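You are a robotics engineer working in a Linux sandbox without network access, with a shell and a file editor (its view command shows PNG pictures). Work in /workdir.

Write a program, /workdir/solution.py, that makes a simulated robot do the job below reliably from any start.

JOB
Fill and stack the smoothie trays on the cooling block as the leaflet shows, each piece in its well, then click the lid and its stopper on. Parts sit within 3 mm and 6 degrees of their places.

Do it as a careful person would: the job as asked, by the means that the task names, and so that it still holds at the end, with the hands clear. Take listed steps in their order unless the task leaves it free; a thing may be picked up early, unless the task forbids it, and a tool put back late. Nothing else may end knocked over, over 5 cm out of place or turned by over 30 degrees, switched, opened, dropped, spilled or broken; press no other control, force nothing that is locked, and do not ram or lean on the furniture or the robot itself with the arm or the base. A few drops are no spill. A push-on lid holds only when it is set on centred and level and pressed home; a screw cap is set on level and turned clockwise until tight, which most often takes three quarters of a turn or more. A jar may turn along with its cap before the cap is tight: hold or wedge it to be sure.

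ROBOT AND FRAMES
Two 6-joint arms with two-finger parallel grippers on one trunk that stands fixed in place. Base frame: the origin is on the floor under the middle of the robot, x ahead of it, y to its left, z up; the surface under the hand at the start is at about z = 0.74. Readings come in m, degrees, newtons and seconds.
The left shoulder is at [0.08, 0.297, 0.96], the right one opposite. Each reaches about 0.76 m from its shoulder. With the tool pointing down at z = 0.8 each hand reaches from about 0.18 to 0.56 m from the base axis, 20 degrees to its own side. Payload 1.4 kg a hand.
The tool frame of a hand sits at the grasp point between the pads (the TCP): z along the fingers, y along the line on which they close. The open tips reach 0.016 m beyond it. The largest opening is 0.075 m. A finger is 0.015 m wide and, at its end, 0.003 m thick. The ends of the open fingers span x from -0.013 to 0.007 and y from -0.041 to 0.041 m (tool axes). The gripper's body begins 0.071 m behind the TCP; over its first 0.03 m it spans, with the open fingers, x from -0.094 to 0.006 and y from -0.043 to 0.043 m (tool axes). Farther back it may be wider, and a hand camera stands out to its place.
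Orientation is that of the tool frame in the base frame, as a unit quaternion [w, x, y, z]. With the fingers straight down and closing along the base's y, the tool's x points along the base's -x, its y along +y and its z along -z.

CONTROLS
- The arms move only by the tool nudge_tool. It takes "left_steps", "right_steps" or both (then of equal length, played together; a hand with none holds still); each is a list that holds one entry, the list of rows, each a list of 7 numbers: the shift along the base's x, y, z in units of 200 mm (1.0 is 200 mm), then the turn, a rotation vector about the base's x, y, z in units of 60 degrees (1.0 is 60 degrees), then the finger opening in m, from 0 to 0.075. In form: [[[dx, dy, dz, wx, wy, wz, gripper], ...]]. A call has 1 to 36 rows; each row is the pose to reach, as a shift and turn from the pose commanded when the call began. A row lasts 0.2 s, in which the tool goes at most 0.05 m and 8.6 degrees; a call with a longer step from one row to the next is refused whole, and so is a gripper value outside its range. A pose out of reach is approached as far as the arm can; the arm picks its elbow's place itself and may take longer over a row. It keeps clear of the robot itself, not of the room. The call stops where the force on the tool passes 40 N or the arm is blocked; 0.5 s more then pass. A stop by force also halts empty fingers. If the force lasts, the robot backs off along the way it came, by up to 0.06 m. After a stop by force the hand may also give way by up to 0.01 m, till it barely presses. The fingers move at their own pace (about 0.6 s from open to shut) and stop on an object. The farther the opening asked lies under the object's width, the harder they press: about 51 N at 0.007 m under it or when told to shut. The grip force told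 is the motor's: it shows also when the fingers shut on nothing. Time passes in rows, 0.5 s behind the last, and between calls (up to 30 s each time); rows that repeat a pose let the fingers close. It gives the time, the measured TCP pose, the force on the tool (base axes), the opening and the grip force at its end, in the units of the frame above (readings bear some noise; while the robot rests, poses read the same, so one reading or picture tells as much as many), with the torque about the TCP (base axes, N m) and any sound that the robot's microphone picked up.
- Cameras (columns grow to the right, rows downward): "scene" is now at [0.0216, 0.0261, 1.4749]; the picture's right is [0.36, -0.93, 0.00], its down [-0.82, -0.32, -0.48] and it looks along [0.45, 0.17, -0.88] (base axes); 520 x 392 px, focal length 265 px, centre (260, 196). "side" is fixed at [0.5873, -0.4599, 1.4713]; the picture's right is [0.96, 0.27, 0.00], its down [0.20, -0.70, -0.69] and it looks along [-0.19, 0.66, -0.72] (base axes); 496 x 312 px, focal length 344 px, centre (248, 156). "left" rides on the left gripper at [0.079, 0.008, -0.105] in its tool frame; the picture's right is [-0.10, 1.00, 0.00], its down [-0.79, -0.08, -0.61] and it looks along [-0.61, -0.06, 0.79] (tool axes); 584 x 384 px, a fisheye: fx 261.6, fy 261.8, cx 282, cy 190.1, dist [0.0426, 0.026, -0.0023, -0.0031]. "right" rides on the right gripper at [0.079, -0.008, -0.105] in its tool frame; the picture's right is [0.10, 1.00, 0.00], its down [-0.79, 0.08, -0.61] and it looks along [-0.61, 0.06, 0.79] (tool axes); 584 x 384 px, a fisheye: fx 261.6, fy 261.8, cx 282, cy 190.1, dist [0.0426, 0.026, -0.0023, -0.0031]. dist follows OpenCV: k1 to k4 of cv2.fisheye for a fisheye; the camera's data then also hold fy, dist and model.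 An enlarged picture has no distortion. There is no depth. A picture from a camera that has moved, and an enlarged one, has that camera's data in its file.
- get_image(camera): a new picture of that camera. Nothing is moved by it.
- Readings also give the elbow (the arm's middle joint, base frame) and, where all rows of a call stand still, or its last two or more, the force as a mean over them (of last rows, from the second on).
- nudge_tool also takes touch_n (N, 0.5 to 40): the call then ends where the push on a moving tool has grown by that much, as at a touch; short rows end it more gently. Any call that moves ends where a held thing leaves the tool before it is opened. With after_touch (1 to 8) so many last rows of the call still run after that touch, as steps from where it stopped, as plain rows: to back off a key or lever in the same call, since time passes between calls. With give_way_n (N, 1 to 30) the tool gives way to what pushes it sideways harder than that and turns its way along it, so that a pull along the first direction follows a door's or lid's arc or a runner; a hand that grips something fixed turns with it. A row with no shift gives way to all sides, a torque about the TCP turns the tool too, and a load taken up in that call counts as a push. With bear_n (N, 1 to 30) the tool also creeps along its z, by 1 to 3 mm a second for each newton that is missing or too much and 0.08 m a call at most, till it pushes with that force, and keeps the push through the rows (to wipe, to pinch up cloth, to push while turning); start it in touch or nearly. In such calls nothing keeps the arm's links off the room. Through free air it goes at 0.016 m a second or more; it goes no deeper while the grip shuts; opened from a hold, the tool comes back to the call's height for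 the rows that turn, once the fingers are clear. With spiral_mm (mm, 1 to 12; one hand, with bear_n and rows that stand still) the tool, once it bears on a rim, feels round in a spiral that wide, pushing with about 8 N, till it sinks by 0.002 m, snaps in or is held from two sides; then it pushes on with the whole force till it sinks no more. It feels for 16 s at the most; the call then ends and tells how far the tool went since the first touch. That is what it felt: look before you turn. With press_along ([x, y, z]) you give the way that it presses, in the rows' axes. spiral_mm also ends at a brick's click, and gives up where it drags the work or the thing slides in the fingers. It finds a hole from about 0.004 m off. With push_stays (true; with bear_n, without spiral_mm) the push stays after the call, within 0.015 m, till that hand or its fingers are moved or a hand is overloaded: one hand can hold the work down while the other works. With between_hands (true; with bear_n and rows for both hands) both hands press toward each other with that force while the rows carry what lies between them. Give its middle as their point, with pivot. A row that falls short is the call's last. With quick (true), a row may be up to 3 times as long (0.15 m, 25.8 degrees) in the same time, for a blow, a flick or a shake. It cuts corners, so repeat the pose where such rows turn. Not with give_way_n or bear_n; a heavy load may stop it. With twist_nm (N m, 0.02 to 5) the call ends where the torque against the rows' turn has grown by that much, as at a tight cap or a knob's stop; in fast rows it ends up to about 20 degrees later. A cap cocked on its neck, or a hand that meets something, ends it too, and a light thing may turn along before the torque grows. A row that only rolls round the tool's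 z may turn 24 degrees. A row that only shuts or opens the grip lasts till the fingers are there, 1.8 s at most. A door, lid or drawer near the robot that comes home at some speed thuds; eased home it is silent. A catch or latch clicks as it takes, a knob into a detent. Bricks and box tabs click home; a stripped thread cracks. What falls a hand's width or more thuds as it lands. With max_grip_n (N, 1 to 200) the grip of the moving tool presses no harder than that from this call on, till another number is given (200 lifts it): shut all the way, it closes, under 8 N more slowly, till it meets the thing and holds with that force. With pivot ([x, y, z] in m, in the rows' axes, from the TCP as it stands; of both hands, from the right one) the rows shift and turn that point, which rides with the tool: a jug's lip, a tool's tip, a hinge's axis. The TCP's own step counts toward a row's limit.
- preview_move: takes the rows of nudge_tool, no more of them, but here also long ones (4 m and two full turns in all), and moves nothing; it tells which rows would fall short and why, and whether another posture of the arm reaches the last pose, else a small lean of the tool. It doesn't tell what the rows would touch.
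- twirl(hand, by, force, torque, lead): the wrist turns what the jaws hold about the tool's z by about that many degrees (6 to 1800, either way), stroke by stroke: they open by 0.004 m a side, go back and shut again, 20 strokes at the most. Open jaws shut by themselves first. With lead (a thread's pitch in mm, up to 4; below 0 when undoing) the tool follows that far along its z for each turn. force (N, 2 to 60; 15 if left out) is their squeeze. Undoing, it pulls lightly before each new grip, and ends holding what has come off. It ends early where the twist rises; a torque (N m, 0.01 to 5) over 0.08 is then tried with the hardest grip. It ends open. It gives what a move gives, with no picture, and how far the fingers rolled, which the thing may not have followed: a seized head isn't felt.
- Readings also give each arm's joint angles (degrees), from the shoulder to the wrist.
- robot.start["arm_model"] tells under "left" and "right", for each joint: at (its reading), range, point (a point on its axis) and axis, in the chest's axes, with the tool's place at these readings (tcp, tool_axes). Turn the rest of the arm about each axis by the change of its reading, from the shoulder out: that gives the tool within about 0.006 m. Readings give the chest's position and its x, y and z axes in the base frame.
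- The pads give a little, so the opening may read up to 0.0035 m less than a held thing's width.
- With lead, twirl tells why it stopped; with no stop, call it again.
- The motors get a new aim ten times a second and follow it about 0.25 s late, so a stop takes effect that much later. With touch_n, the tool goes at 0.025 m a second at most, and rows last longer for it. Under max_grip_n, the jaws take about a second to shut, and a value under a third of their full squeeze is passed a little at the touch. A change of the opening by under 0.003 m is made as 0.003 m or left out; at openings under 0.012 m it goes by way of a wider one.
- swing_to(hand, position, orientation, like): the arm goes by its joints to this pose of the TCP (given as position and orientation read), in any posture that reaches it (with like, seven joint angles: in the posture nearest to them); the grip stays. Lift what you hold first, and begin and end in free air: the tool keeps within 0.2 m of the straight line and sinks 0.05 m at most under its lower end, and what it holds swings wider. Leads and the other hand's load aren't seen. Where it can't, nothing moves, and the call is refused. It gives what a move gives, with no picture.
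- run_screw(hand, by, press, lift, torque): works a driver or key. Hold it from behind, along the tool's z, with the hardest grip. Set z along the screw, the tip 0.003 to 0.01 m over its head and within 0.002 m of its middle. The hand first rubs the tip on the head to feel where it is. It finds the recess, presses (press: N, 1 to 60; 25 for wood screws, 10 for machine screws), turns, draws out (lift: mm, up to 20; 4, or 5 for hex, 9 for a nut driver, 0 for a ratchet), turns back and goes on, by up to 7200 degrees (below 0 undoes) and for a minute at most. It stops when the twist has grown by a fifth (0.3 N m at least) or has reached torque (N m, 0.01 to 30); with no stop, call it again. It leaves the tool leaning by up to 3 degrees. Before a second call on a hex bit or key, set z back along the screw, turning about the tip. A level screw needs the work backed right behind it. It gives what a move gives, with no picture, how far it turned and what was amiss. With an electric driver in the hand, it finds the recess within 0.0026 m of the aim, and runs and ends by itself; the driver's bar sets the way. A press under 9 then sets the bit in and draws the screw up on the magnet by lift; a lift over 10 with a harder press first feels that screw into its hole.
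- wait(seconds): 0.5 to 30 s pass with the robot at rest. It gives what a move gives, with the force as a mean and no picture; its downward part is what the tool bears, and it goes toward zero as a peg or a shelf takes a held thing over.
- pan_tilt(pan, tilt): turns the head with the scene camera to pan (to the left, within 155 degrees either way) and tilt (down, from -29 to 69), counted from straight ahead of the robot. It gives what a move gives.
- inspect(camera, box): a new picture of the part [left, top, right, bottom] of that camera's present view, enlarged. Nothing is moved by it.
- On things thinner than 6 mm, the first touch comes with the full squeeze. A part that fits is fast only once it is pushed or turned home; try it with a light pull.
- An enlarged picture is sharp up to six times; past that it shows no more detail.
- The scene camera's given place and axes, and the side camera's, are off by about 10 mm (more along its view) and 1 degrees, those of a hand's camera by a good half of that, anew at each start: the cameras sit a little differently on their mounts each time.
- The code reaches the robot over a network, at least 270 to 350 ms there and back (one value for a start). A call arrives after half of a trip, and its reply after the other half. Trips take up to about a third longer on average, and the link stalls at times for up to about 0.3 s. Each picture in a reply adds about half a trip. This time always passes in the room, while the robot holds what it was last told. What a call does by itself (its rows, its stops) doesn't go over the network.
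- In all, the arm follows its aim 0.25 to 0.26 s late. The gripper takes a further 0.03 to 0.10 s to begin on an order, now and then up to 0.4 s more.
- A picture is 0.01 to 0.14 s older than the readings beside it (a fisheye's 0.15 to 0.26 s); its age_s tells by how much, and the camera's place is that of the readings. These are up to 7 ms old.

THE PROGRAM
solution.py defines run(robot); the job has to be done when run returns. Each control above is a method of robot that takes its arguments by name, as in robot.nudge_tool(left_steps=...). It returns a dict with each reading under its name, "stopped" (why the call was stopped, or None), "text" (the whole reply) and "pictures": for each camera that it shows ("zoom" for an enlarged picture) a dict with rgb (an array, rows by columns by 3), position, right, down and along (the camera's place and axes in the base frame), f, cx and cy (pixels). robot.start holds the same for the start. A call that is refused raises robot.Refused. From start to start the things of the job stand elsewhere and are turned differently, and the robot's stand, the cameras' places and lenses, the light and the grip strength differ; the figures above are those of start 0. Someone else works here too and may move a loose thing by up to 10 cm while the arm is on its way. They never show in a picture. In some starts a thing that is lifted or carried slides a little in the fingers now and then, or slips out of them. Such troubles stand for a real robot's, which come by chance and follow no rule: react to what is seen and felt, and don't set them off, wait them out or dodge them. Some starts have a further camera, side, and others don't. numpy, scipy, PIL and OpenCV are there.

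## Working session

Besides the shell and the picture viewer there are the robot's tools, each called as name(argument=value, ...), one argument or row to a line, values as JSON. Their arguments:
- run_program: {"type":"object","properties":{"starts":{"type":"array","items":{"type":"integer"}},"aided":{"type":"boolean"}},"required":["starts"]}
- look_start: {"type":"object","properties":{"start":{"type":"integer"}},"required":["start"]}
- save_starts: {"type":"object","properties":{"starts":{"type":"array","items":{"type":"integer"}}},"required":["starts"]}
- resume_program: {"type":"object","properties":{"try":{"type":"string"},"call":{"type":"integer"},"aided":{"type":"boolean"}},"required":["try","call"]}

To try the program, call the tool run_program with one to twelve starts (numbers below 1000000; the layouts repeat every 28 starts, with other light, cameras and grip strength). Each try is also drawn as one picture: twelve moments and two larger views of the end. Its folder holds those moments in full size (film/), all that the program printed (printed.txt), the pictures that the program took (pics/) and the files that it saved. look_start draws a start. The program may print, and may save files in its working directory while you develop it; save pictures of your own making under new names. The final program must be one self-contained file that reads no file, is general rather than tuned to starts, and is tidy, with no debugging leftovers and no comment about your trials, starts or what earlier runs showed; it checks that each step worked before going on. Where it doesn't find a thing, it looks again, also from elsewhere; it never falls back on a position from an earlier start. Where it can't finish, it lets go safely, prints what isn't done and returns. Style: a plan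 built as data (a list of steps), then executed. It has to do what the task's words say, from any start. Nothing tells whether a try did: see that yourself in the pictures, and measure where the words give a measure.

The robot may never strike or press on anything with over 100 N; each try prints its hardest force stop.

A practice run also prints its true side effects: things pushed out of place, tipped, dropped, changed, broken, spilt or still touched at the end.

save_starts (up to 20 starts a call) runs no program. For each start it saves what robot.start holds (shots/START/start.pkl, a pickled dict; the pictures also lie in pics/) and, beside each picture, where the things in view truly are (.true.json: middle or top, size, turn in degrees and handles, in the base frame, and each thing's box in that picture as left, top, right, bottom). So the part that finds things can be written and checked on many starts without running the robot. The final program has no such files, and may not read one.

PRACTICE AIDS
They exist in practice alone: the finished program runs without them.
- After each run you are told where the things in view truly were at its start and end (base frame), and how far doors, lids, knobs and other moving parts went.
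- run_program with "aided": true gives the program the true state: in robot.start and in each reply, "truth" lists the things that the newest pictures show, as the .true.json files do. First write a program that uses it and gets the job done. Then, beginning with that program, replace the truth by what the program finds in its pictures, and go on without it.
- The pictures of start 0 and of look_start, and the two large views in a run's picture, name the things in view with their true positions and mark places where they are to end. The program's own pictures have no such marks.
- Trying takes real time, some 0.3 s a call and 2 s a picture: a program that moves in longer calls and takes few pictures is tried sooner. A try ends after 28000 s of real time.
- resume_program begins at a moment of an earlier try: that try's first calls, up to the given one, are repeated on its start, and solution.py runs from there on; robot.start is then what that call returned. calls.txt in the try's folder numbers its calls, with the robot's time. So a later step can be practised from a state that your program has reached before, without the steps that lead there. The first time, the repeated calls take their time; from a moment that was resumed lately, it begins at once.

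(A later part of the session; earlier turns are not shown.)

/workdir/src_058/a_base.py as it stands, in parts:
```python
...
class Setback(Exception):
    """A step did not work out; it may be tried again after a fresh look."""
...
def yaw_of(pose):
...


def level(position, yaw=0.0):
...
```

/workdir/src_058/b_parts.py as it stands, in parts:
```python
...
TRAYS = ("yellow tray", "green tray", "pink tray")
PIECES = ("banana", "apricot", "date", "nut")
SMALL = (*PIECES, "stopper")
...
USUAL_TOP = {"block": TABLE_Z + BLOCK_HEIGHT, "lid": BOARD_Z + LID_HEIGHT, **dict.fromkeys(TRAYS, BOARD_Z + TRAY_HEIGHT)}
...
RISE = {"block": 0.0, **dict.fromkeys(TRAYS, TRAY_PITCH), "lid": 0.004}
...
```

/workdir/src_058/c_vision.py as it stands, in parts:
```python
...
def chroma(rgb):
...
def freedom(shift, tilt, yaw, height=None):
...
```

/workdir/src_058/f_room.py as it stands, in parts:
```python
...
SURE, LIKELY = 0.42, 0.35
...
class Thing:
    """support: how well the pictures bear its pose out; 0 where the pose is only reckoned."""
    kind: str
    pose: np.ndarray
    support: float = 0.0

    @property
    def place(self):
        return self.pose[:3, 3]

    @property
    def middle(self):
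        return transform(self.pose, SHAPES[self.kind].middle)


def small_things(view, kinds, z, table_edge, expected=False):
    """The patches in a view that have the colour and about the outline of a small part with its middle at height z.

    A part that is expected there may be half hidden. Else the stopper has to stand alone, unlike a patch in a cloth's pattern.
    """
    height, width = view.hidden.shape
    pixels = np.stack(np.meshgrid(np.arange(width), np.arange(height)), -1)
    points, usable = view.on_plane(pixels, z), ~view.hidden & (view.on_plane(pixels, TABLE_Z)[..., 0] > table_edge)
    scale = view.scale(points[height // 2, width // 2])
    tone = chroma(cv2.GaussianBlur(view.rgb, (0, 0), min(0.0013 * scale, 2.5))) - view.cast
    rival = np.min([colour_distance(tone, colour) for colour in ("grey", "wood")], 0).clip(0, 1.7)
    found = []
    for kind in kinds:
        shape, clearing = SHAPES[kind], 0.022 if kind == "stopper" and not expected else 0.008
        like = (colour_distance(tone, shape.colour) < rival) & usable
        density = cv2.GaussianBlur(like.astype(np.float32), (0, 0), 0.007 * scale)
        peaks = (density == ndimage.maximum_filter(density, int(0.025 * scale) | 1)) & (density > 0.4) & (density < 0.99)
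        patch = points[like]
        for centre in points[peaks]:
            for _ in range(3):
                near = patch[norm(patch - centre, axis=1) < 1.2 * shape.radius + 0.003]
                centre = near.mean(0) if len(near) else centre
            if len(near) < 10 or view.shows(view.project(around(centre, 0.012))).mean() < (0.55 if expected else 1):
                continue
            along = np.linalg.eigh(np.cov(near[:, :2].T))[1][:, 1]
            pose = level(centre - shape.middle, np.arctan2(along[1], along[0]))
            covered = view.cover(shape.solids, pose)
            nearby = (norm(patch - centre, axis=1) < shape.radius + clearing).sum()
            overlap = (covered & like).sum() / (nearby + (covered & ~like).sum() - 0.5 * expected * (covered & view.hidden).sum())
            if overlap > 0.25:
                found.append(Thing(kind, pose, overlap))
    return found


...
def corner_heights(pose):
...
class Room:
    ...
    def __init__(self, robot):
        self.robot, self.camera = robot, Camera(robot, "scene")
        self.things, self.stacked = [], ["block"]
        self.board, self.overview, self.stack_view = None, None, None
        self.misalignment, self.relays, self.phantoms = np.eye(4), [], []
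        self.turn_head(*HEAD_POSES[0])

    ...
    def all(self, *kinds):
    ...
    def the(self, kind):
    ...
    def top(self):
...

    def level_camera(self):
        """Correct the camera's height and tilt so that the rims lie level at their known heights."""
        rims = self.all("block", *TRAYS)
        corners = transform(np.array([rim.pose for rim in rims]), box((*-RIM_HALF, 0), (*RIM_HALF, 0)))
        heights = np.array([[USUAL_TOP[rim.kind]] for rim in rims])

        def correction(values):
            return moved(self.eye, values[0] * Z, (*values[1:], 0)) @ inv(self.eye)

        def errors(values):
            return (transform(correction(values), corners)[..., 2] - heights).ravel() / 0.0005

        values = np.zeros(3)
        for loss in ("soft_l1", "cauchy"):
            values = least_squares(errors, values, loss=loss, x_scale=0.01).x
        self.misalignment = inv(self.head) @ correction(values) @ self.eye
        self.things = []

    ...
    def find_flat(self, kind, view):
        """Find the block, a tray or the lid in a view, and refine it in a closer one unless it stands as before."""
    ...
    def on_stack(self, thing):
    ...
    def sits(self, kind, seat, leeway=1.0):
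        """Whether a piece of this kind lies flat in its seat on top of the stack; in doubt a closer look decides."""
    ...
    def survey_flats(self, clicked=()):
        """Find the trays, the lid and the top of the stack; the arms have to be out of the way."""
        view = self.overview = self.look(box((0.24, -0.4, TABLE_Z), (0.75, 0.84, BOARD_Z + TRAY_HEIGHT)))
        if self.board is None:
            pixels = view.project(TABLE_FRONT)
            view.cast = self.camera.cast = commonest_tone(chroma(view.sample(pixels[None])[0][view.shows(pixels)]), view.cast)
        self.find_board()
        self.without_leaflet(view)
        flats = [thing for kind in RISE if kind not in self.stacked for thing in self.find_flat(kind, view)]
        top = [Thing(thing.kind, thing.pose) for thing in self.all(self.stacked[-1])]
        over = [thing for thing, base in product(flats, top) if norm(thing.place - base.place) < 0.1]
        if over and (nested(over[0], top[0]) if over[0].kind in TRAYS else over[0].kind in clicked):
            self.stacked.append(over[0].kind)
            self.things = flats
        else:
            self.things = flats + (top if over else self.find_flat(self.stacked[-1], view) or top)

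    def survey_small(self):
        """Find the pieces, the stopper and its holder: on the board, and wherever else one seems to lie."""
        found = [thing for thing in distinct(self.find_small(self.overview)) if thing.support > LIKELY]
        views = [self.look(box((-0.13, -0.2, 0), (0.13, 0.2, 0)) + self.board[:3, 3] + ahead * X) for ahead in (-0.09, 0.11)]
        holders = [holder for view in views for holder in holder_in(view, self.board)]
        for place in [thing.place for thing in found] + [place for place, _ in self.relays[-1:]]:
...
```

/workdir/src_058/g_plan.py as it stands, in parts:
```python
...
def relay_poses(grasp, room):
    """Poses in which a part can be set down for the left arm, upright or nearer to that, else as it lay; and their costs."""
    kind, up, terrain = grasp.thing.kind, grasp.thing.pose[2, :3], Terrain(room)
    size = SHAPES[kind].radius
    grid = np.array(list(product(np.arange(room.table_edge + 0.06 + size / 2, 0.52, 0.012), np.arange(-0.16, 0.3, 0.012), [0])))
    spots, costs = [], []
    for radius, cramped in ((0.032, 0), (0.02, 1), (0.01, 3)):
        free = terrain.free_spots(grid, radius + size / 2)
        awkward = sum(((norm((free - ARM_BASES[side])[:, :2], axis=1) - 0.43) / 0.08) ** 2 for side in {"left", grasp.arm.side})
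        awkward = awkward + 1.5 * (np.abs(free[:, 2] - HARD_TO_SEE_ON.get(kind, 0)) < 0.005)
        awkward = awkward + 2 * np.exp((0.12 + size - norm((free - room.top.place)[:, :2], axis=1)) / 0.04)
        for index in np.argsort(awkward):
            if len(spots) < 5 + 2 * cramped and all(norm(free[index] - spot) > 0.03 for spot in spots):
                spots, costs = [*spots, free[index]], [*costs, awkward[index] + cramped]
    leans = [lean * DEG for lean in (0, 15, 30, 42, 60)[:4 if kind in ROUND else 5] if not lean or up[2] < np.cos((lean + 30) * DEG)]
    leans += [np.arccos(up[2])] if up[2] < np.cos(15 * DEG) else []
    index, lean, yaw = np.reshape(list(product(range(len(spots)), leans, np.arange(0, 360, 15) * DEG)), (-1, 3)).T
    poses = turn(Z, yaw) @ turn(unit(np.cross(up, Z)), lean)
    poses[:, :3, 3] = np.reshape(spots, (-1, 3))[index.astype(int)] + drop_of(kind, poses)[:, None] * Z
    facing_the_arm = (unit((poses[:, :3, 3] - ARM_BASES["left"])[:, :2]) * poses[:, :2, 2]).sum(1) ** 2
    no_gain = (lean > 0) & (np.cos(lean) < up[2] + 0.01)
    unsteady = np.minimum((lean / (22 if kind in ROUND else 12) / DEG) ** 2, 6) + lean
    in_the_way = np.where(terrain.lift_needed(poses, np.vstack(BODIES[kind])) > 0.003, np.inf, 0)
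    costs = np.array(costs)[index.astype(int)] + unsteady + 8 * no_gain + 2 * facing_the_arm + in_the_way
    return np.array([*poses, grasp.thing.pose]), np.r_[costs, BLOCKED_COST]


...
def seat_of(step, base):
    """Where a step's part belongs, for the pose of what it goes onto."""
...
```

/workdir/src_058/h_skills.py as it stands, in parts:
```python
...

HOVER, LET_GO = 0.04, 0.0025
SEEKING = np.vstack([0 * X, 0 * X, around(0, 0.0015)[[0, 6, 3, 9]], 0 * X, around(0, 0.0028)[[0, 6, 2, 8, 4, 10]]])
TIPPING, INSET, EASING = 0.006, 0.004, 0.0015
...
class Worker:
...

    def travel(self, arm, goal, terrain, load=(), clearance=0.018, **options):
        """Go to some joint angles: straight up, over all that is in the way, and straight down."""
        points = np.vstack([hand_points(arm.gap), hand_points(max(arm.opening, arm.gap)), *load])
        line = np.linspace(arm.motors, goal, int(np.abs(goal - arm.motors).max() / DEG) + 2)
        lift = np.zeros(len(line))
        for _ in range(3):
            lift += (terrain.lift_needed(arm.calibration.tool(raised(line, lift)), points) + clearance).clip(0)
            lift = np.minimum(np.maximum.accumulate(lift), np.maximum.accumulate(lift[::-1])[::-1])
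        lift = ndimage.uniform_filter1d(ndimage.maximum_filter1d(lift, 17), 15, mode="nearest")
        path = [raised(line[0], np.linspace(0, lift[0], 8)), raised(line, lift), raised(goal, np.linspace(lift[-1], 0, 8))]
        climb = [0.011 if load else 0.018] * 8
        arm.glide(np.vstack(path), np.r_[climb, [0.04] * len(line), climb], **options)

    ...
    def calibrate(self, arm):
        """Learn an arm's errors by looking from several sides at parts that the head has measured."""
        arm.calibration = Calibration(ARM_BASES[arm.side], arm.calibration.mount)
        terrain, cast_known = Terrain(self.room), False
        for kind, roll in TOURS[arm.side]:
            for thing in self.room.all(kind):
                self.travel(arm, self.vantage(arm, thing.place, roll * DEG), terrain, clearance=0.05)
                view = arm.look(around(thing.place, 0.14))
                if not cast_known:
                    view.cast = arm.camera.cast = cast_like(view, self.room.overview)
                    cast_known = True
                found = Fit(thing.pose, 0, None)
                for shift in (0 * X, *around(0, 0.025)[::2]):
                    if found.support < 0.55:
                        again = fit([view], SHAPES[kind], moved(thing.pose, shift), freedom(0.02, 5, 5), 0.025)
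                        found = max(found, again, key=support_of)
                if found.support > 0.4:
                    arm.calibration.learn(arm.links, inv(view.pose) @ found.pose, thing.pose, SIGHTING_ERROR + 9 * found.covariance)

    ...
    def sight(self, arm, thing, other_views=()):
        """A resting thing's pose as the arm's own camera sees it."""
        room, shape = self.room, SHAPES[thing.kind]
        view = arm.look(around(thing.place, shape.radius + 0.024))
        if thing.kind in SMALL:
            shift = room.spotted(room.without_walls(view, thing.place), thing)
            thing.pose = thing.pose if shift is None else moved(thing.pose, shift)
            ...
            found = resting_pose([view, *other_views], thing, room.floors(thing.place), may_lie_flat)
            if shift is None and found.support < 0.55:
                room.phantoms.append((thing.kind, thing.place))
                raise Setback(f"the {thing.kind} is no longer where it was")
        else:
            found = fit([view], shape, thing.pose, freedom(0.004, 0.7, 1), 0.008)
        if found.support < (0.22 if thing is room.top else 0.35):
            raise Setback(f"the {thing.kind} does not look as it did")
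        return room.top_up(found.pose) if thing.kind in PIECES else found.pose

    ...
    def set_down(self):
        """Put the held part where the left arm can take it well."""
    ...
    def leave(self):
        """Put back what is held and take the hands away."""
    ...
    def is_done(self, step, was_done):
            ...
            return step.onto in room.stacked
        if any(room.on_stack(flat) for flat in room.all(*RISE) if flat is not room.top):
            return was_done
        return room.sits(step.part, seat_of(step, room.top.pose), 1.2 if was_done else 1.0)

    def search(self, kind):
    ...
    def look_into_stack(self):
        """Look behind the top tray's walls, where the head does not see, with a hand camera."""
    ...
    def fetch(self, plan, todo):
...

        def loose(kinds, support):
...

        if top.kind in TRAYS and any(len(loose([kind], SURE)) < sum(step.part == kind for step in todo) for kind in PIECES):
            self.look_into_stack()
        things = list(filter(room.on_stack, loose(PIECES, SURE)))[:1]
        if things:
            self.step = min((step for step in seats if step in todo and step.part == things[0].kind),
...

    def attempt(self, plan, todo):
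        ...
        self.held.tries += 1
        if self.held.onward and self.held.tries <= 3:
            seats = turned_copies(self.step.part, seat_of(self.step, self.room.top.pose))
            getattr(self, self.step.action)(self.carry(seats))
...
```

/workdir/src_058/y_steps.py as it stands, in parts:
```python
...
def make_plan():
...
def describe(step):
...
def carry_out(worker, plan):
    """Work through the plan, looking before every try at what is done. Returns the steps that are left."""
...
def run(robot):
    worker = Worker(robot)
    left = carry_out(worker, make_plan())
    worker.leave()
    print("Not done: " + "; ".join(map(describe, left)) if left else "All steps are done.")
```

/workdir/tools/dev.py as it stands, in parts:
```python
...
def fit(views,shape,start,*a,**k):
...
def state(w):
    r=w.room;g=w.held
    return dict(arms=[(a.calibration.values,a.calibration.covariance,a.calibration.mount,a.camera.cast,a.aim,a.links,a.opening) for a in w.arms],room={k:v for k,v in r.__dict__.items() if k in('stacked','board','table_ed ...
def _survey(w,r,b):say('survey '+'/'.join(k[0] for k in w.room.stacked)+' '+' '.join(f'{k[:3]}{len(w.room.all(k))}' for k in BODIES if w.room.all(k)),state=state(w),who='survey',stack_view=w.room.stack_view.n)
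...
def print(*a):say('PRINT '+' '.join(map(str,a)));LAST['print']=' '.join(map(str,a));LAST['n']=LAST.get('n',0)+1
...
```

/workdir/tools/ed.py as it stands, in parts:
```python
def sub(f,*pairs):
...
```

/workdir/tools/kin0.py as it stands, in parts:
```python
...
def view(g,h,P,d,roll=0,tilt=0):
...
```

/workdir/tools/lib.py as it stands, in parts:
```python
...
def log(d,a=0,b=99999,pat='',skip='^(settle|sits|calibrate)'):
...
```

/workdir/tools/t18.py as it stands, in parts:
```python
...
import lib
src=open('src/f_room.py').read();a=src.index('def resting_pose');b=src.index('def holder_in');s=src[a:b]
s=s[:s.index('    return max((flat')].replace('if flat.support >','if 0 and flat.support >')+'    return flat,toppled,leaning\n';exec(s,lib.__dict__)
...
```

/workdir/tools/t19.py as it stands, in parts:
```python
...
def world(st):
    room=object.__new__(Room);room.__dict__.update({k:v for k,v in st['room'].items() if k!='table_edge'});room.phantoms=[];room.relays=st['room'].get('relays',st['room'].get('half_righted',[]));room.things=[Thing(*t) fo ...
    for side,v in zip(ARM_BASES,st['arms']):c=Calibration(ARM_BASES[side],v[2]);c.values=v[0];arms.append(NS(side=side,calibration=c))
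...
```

```bash
cd /workdir; tools/r <<'E'
from ed import *
sub('f_room.py','''    A part that is expected there may be half hidden. Else the stopper has to stand alone, unlike a patch in a cloth's pattern.
''','''    A part that is expected there may be half hidden. Else the stopper has to stand alone, unlike a patch in a cloth's pattern.
    A patch counts for less if its outline is soft, as that of a shadow or of reflected light is.
''',
'''    tone = chroma(cv2.GaussianBlur(view.rgb, (0, 0), min(0.0013 * scale, 2.5))) - view.cast
''','''    rgb = cv2.GaussianBlur(view.rgb, (0, 0), min(0.0013 * scale, 2.5))
    tone, window = chroma(rgb) - view.cast, np.ones((max(int(0.005 * scale) | 1, 3),) * 2, np.uint8)
    contrast = cv2.morphologyEx(np.log(rgb + 8), cv2.MORPH_GRADIENT, window).max(-1)
''',
'''        patch = points[like]
''','''        patch, outline = points[like], like & ~ndimage.binary_erosion(like)
''',
'''            if overlap > 0.25:
                found.append(Thing(kind, pose, overlap))
''','''            steps = contrast[outline][norm(points[outline] - centre, axis=1) < 1.2 * shape.radius + 0.003]
            if overlap > 0.25 and len(steps):
                found.append(Thing(kind, pose, overlap * min(np.percentile(steps, 15) / 0.13, 1)))
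''',
'''        self.things, self.stacked = [], ["block"]
''','''        self.things, self.stacked, self.block_top = [], ["block"], USUAL_TOP["block"]
''',
'''    def level_camera(self):
''','''    @property
    def stack_height(self):
        return self.block_top + sum(RISE[kind] for kind in self.stacked)

    @property
    def askew(self):
        """Whether the stack stands too high, as it does when one of its trays has been knocked out of the rim below."""
        return any(corner_heights(top.pose).max() > self.stack_height + 0.003 for top in self.all(self.stacked[-1]))

    @property
    def covered(self):
        """Whether a tray or the lid lies on the stack without being part of it."""
        return any(self.on_stack(flat) for flat in self.all(*RISE) if flat is not self.top)

    def level_camera(self):
''',
'''        """Find the trays, the lid and the top of the stack; the arms have to be out of the way."""
''','''        """With the arms out of the way, find the trays, the lid and the stack's top. A tray that stands askew has to come off again."""
''',
'''            self.things = flats + (top if over else self.find_flat(self.stacked[-1], view) or top)
''','''            self.things = flats + (top if over else self.find_flat(self.stacked[-1], view) or top)
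        for block in self.all("block"):
            self.block_top = corner_heights(block.pose).max()
        if self.stacked[-1] in TRAYS and self.askew and not self.covered:
            upper = self.the(self.stacked.pop())
            self.things.append(Thing(self.stacked[-1], level((*upper.place[:2], self.stack_height), yaw_of(upper.pose))))
''')
sub('g_plan.py','''    grid = np.array(list(product(np.arange(room.table_edge + 0.06 + size / 2, 0.52, 0.012), np.arange(-0.16, 0.3, 0.012), [0])))
''','''    ahead, across = np.arange(room.table_edge + 0.06 + size / 2, 0.52, 0.012), np.arange(-0.16, 0.7 if kind in TRAYS else 0.3, 0.012)
    grid = np.array(list(product(ahead, across, [0])))
''')
sub('h_skills.py','''HOVER, LET_GO = 0.04, 0.0025
''','''CLEARANCE, HOVER, LET_GO = 0.045, 0.04, 0.0025
''',
'''terrain, load=(), clearance=0.018, **options):
        """Go to some joint angles: straight up, over all that is in the way, and straight down."""''',
'''terrain, load=(), **options):
        """Go to some joint angles: straight up, well over all that is in the way (a moving arm sags), and straight down."""''',
'''points) + clearance).clip(0)''','''points) + CLEARANCE).clip(0)''',
''', terrain, clearance=0.05)''',''', terrain)''',
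'''            if shift is None and found.support < 0.55:
''','''            if found.support < (0.55 if shift is None else 0.35):
''',
'''            found = fit([view], shape, thing.pose, freedom(0.004, 0.7, 1), 0.008)
        if found.support < (0.22 if thing is room.top else 0.35):
            raise Setback(f"the {thing.kind} does not look as it did")
''','''            found = fit([view], shape, thing.pose, freedom(0.004, 0.7, 1), 0.008)
            if found.support < (0.22 if thing is room.top else 0.35):
                raise Setback(f"the {thing.kind} does not look as it did")
''',
'''        if any(room.on_stack(flat) for flat in room.all(*RISE) if flat is not room.top):
            return was_done
        return room.sits(step.part, seat_of(step, room.top.pose), 1.2 if was_done else 1.0)
''','''        return was_done if room.covered else room.sits(step.part, seat_of(step, room.top.pose), 1.2 if was_done else 1.0)
''',
'''        if top.kind in TRAYS and any(len(loose([kind], SURE)) < sum(step.part == kind for step in todo) for kind in PIECES):
            self.look_into_stack()
        things = list(filter(room.on_stack, loose(PIECES, SURE)))[:1]
''','''        missing = any(len(loose([kind], SURE)) < sum(step.part == kind for step in todo) for kind in PIECES)
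        if missing and top.kind in TRAYS and not room.covered:
            self.look_into_stack()
        things = [] if room.covered else list(filter(room.on_stack, loose(PIECES, SURE)))[:1]
''',
'''        if self.held.onward and self.held.tries <= 3:
''','''        if self.room.askew and self.held.thing.kind not in SMALL:
            self.set_down()
        elif self.held.onward and self.held.tries <= 3:
''')
sub('y_steps.py','''    left = carry_out(worker, make_plan())
    worker.leave()
    print("Not done: " + "; ".join(map(describe, left)) if left else "All steps are done.")''','''    left = [describe(step) for step in carry_out(worker, make_plan())] + ["a level stack"] * worker.room.askew
    worker.leave()
    print("Not done: " + "; ".join(left) if left else "All steps are done.")''')
E
sed -i "s/if k in('stacked','board'/if k in('block_top','stacked','board'/" tools/dev.py; sed -i "s/room.phantoms=\[\];/room.phantoms=[];room.block_top=st['room'].get('block_top',.77);/" tools/t19.py
tools/r tools/lint.py; cat tools/x3.py; cat tools/x12.py
```

```text
undefined top self
unused {'SIDE'}

def experiment(robot):
    w=Worker(robot);left=carry_out(w,[s for s in make_plan() if s.action!='fill']);w.leave();print('left',len(left))

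# practice harness: let go of a carried thing at a random row, to exercise the recovery
_H={'rows':None}
_nudge=Arm.nudge
def _nudge2(s,shifts,spins,**o):
    w=_H.get('w')
    if _H['rows'] is None or not w.held or w.held.arm is not s:return _nudge(s,shifts,spins,**o)
    k=_H['rows']
    if k>=len(shifts):_H['rows']-=len(shifts);return _nudge(s,shifts,spins,**o)
    _H['rows']=None;op=s.opening
    if k:
        r=_nudge(s,shifts[:k],spins[:k],**o)
        if r['stopped']:return r
    say(f'PRINT DROP {w.held.thing.kind} at {_p(s.tool@inv(w.held.hold))}')
    s.opening=min(s.gap+.008,.075);_nudge(s,np.zeros((4,3)),np.zeros((4,3)))
    s.opening=op;r=dict(_nudge(s,np.zeros((6,3)),np.zeros((6,3))));r['stopped']='harness';return r
Arm.nudge=_nudge2
_shut0=Arm.shut
def _shut2(s,force,width):
    _shut0(s,force,width);kind=_H['kind'];R=_H['rng']
    first=kind not in _H.setdefault('had',set());_H['had'].add(kind);_H['rows']=int(R.integers(*((10,30) if kind=='lid' else (6,45)))) if first and R.random()<{'stopper':.5,'lid':1}.get(kind,.35) else None
Arm.shut=_shut2
def _pk(w,g,seat):_H.update(w=w,kind=g.thing.kind,rows=None);_H.setdefault('rng',np.random.default_rng(int(w.robot.start['pictures']['scene']['rgb'].sum())))
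_wrap(Worker,'pick',before=_pk)

def experiment(robot):
    w=Worker(robot);left=carry_out(w,[s for s in make_plan() if s.action!='fill']);w.leave();print('left',len(left))
```

```bash
cd /workdir; ls; wc -l src/*.py; cat tools/x20.py; tools/r tools/lint.py
```

```text
pics
runs
shots
solution.py
solution_048.py
solution_051.py
solution_059.py
src
src_046
src_051
src_053
src_055
src_056
src_058
start0
states.pkl
tools
v
   110 src/a_base.py
   145 src/b_parts.py
   311 src/c_vision.py
   120 src/d_chain.py
   243 src/e_arm.py
   421 src/f_room.py
   259 src/g_plan.py
   498 src/h_skills.py
    50 src/y_steps.py
  2157 total

def run(robot):
    r=robot.wait(seconds=.5);robot.start=dict(r,pictures=robot.get_image(camera='left')['pictures'])
    a=Arm(robot,'left');a.opening=a.gap-.001;a.anchor();robot.pan_tilt(pan=18,tilt=58)
    def truth():
        T=robot.get_image(camera='scene')['truth']
        return {t['name'].split()[0]+str(i)*('date' in t['name']):(t['centre'],t['yaw'],t['tilt']) for i,t in enumerate(T) if 'centre' in t and 'tilt' in t and ('pink' in t['name'] or 'date' in t['name'])}
    t0=truth();print(t0,transform(a.tool,.012*Z).round(4))
    date=min((v[0] for k,v in t0.items() if k!='pink'),key=lambda c:norm(c-a.tool[:3,3]))
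    off=date-transform(a.tool,.012*Z);a.calibration.values[0]+=off[1]/.45/.8;off=date-transform(a.tool,.012*Z);a.calibration.values[6:9]+=off*[1,1,0];print('off',off)
    mot=lambda a:np.array([-a[0],a[1],a[3],a[4],a[5]-90,-a[6]])*DEG
    start=a.motors;a.open(.055);a.glide([raised(start,.02)],.004);a.set_fingers(.038);start=raised(start,.004);a.glide([start],.004);a.anchor()
    goal=mot([10,46.8,0,60.6,46.6,86.1,.4])
    tray=level((.551,.24,.863),-98*DEG);T=HeightMap([transform(tray,s) for s in BODIES['pink tray']])
    load=[transform(frame(.012*Z)@turn(Z,np.pi/2),OBLONG)]
    for c in (.04,.03,.024,.018,.014,.010,.006,.002):
        Worker.travel(None,a,goal,T,load,c);t=truth();print(c,t['pink'],transform(a.tool,.012*Z).round(4))
        if t['pink']!=t0['pink']:break
        Worker.travel(None,a,raised(start,.02),T,load,.05);a.glide([start],.004);a.anchor()
undefined top self
unused {'SIDE'}
```

```bash
cd /workdir; cat src/a_base.py src/b_parts.py
```

```text
"""Fill and stack the smoothie trays on the cooling block, then click the lid and its stopper on.

The head camera finds the parts by fitting their shapes to picture edges. Each arm is calibrated
against those parts with its hand camera, and every grasp and placement is aimed and checked by sight.
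Poses are 4x4 matrices; lengths are in metres and angles in radians unless a name says otherwise.
"""
from collections import Counter, namedtuple
from contextlib import suppress
from dataclasses import dataclass, field
from itertools import product

import cv2
import numpy as np
from numpy.linalg import inv, norm
from scipy import ndimage
from scipy.optimize import least_squares
from scipy.spatial.transform import Rotation

DEG = np.pi / 180
X, Y, Z = np.eye(3)


class Setback(Exception):
    """A step did not work out; it may be tried again after a fresh look."""


# ---------------------------------------------------------------- geometry

def rotation(vectors):
    vectors = np.array(vectors, float)
    return Rotation.from_rotvec(vectors.reshape(-1, 3)).as_matrix().reshape(*vectors.shape, 3)


def rotvec(matrix):
    return Rotation.from_matrix(matrix[..., :3, :3]).as_rotvec()


def frame(position=(0, 0, 0), axes=np.eye(3)):
    pose = np.zeros((*np.broadcast_shapes(np.shape(position)[:-1], np.shape(axes)[:-2]), 4, 4))
    pose[..., :3, :3], pose[..., :3, 3], pose[..., 3, 3] = axes, position, 1
    return pose


def turn(axis, angle):
    return frame(axes=rotation(np.multiply.outer(angle, axis)))


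def moved(pose, shift=(0, 0, 0), spin=(0, 0, 0)):
    """The pose shifted, and turned about its own origin, in the outer frame's axes."""
    return frame(pose[..., :3, 3] + shift, rotation(spin) @ pose[..., :3, :3])


def difference(target, pose):
    """The shift and spin that take pose to target."""
    return target[..., :3, 3] - pose[..., :3, 3], rotvec(target @ inv(pose))


def transform(pose, points):
    shift = pose[:3, 3] if pose.ndim == 2 else pose[..., None, :3, 3]
    return np.asarray(points) @ np.swapaxes(pose[..., :3, :3], -1, -2) + shift


def tilt_of(pose):
    return np.arccos(np.clip(np.abs(pose[..., 2, 2]), 0, 1))


def yaw_of(pose):
    return np.arctan2(pose[1, 0], pose[0, 0])


def level(position, yaw=0.0):
    return frame(position, rotation(Z * yaw))


def unit(vectors):
    return vectors / np.maximum(norm(vectors, axis=-1, keepdims=True), 1e-12)


def circle(radius, z, centre=(0, 0), count=24):
    """Points and outward normals of a level circle."""
    angles = np.arange(count) * 2 * np.pi / count
    normals = np.c_[np.cos(angles), np.sin(angles), np.zeros(count)]
    return normals * radius + [*centre, z], normals


def rectangle(half, corner, z, centre=(0, 0), spacing=0.005):
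    """Points and outward normals of the straight sides of a level rectangle with rounded corners."""
    points, normals = [], []
    for normal in (X, Y, -X, -Y):
        along = np.cross(Z, normal)
        length = np.abs(along[:2]) @ half - corner
        for step in np.linspace(-length, length, int(2 * length / spacing) + 1):
            points.append(normal * (np.abs(normal[:2]) @ half) + along * step + [*centre, z])
            normals.append(normal)
    return np.array(points), np.array(normals)


def lathe(profile, count=24):
    return np.vstack([circle(radius, z, count=count)[0] for radius, z in profile])


def box(low, high):
    return np.array(list(product(*zip(low, high))), float)


def tiles(low, high, size=0.04):
    """A box cut into smaller ones, side by side."""
    xs, ys = (np.linspace(low[k], high[k], int((high[k] - low[k]) / size) + 2) for k in (0, 1))
    return [box((xs[i], ys[j], low[2]), (xs[i + 1], ys[j + 1], high[2]))
            for i, j in product(range(len(xs) - 1), range(len(ys) - 1))]

# ---------------------------------------------------------------- the parts

TABLE_Z = 0.74
BOARD_Z = TABLE_Z + 0.010
RIM_HALF = np.array([0.090, 0.0625])
WALL = 0.003
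BLOCK_HEIGHT = 0.030
TRAY_HEIGHT = 0.036
TRAY_PITCH = 0.031
WELL_RIDGE_Z, WELL_FLOOR_Z = -0.0253, -0.0286
WELLS = {"middle": (0, 0), "round 1": (-0.052, 0.027), "round 2": (0.052, -0.027),
         "long 1": (0.050, 0.029), "long 2": (-0.050, -0.029)}
LID_HEIGHT = 0.007
KNOB_RADIUS, KNOB_HEIGHT, HOLE_RADIUS = 0.019, 0.014, 0.0062

# Each material lies along a streak in (log R/G, log G/B), counted from the table's colour: end, end, width.
COLOURS = {
    "grey": ((-0.01, 0.01), (0.08, -0.06), 0.05),
    "wood": ((0.16, 0.22), (0.29, 0.48), 0.035),
    "banana": ((0.08, 0.17), (0.14, 0.42), 0.04),
    "nut": ((0.27, 0.22), (0.42, 0.41), 0.04),
    "apricot": ((0.56, 0.48), (0.68, 1.08), 0.08),
    "date": ((0.22, 0.0), (0.46, 0.12), 0.055),
    "pink": ((0.30, -0.13), (0.75, -0.24), 0.08),
    "yellow": ((0.22, 0.72), (0.33, 1.85), 0.08),
    "green": ((-0.20, 0.20), (-0.67, 0.66), 0.09),
    "blue": ((-0.20, -0.33), (-0.80, -0.62), 0.12),
}


@dataclass(eq=False)
class Shape:
    """A part's look: convex solids seen by their outline, and level edges that are bright on their inner side."""
    colour: str
    radius: float
    solids: list = field(default_factory=list)
    edges: list = field(default_factory=list)
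    roughness: float = 0.00018

    @property
    def middle(self):
        corners = np.vstack(self.solids)
        return (corners.min(0) + corners.max(0)) / 2


def inward(edge):
    return edge[0], -edge[1]


def rim_edges():
    return [rectangle(RIM_HALF, 0.008, 0), inward(rectangle(RIM_HALF - WALL, 0.006, 0))]


def well_edges():
    edges = []
    for name, centre in WELLS.items():
        if name.startswith("long"):
            edges += [rectangle((0.0240, 0.0140), 0.006, WELL_RIDGE_Z, centre, 0.007),
                      inward(rectangle((0.0218, 0.0118), 0.004, WELL_RIDGE_Z, centre, 0.007))]
        else:
            edges += [circle(0.0194, WELL_RIDGE_Z, centre, 16), inward(circle(0.0172, WELL_RIDGE_Z, centre, 16))]
    return edges


def mirrored(profile):
    return profile + [(radius, -z) for radius, z in profile if z]


OBLONG = np.array([(x, size * side * y, size * z) for side in (1, -1)
                   for size, x in mirrored([(1, 0), (0.96, 0.006), (0.82, 0.0146), (0.39, 0.020)])
                   for y, z in mirrored([(0.010, 0.0005), (0.0072, 0.0055), (0.003, 0.008)])])
SHAPES = {
    "block": Shape("blue", 0.11, edges=rim_edges()),
    "yellow tray": Shape("yellow", 0.11, edges=rim_edges() + well_edges()),
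    "green tray": Shape("green", 0.11, edges=rim_edges() + well_edges()),
    "pink tray": Shape("pink", 0.11, edges=rim_edges() + well_edges()),
    "lid": Shape("grey", 0.11, edges=[rectangle(RIM_HALF, 0.008, 0, spacing=0.003), circle(KNOB_RADIUS, KNOB_HEIGHT - 0.001),
                                      inward(circle(HOLE_RADIUS, KNOB_HEIGHT - 0.0008))]),
    "banana": Shape("banana", 0.018, [lathe(mirrored([(0.0149, 0.0077), (0.0132, 0.010)]))],
                    [circle(0.0148, 0.0077, count=40), circle(0.0132, 0.010, count=60)], 0.0004),
    "apricot": Shape("apricot", 0.017, [lathe(mirrored([(0.015, 0.001), (0.0143, 0.0038), (0.0108, 0.008)]))], [], 0.0003),
    "date": Shape("date", 0.021, [OBLONG * [1, 0.955, 1]], [], 0.0003),
    "nut": Shape("nut", 0.021, [OBLONG * 1.005], [], 0.0003),
    "stopper": Shape("blue", 0.016, [lathe([(0.011, 0), (0.011, 0.00325), (0.00725, 0.0053)]),
                                     lathe([(0.00725, 0.003), (0.0069, 0.0153), (0.0061, 0.016)]),
                                     lathe([(0.0046, -0.0053), (0.0059, -0.0041), (0.0059, 0.001)])]),
}
KNOB_RINGS = [circle(radius, z, count=60) for radius, z in ((KNOB_RADIUS, -KNOB_HEIGHT), (KNOB_RADIUS, -0.0014), (0.0176, 0), (0.0073, 0))]
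KNOB = Shape("grey", KNOB_RADIUS, edges=KNOB_RINGS + [inward(ring) for ring in KNOB_RINGS], roughness=0.00012)
TRAYS = ("yellow tray", "green tray", "pink tray")
PIECES = ("banana", "apricot", "date", "nut")
SMALL = (*PIECES, "stopper")
LONG = ("date", "nut")
ROUND = ("banana", "apricot", "stopper")
TOPPLED = 48 * DEG
TOPPLED_REST = {"banana": [79], "apricot": [75], "date": [64], "nut": [64], "stopper": [40, 109]}


def tray_body(height, floor_z):
    (long, short), body = RIM_HALF, tiles((*-RIM_HALF, -height), (*RIM_HALF, floor_z))
    walls = tiles((-long, short - WALL, floor_z), (long, short, 0)) + tiles((long - WALL, -short, floor_z), (long, short, 0))
    return body + walls + [wall * [-1, -1, 1] for wall in walls]


# The room that each part takes up, as convex solids.
BODIES = {
    **{kind: SHAPES[kind].solids for kind in PIECES},
    "stopper": SHAPES["stopper"].solids + [lathe([(0.005, -0.0063), (0.006, 0)])],
    **{kind: tray_body(TRAY_HEIGHT, WELL_FLOOR_Z) for kind in TRAYS},
    "block": tray_body(BLOCK_HEIGHT, -0.0055),
    "lid": tiles((*-RIM_HALF, -LID_HEIGHT), (*RIM_HALF, 0)) + [lathe([(KNOB_RADIUS, 0), (KNOB_RADIUS, KNOB_HEIGHT)])],
    "holder": [lathe([(0.011, -0.004), (0.011, 0.004)])],
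}

# Cross-sections of a finger in the tool frame: z, least x, greatest x, inner and outer face beyond the pad.
FINGER = np.array([(0.016, -0.0054, 0.0060, 0.0, 0.00275), (-0.0118, -0.0298, 0.0065, 0.00016, 0.0074),
                   (-0.044, -0.058, 0.0070, 0.00036, 0.0204), (-0.058, -0.092, 0.0070, 0.0004, 0.027)])
TIPS = np.array([0, 0, 0.016])
WIDEST = 0.075
PALM = box((-0.094, -0.047, -0.087), (0.007, 0.047, -0.054))
HAND_CAMERA = lathe([(0.0, -0.092), (0.021, -0.098), (0.026, -0.115)], 8) + 0.079 * X


def finger_solids(gap, sections=FINGER):
    rings = [[(x, gap / 2 + y, z) for x in (low, high) for y in faces] for z, low, high, *faces in sections]
    return [np.vstack(pair) * [1, side, 1] for pair in zip(rings, rings[1:]) for side in (1, -1)]


# ---------------------------------------------------------------- the surroundings

BOARD_HALF = np.array([0.164, 0.144])
TRAY_BOARD_HALF, TRAY_BOARD_OFFSET = np.array([0.166, 0.187]), (-0.006, 0.568, 0)
BOARD_TO_TABLE_EDGE = 0.040
TABLE_FRONT = np.array(list(product(np.arange(0.3, 0.55, 0.01), np.arange(-0.45, 0.8, 0.01), [TABLE_Z])))
USUAL_TOP = {"block": TABLE_Z + BLOCK_HEIGHT, "lid": BOARD_Z + LID_HEIGHT, **dict.fromkeys(TRAYS, BOARD_Z + TRAY_HEIGHT)}
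FLOOR_Z = {"block": -0.0055, **dict.fromkeys(TRAYS, WELL_FLOOR_Z), "lid": 0.0}
RISE = {"block": 0.0, **dict.fromkeys(TRAYS, TRAY_PITCH), "lid": 0.004}
FOOT = {**dict.fromkeys(TRAYS, 0.005), "lid": 0.003, "stopper": 0.0053}
HEAD_POSES = [(18, 58), (-25, 55), (50, 55)]

# The plate that carries the arms, and the leaflet that leans back behind the board (from the board's middle).
PLATE_EDGE, PLATE_TOP = 0.16, 0.87
PLATE = box((-0.2, -0.42, TABLE_Z), (PLATE_EDGE, 0.42, PLATE_TOP))
LEAFLET = [box((0.185 + 0.54 * z, 0.05, z), (0.2 + 0.54 * z, 0.49, z + 0.02)) for z in np.arange(0, 0.3, 0.02)]
```

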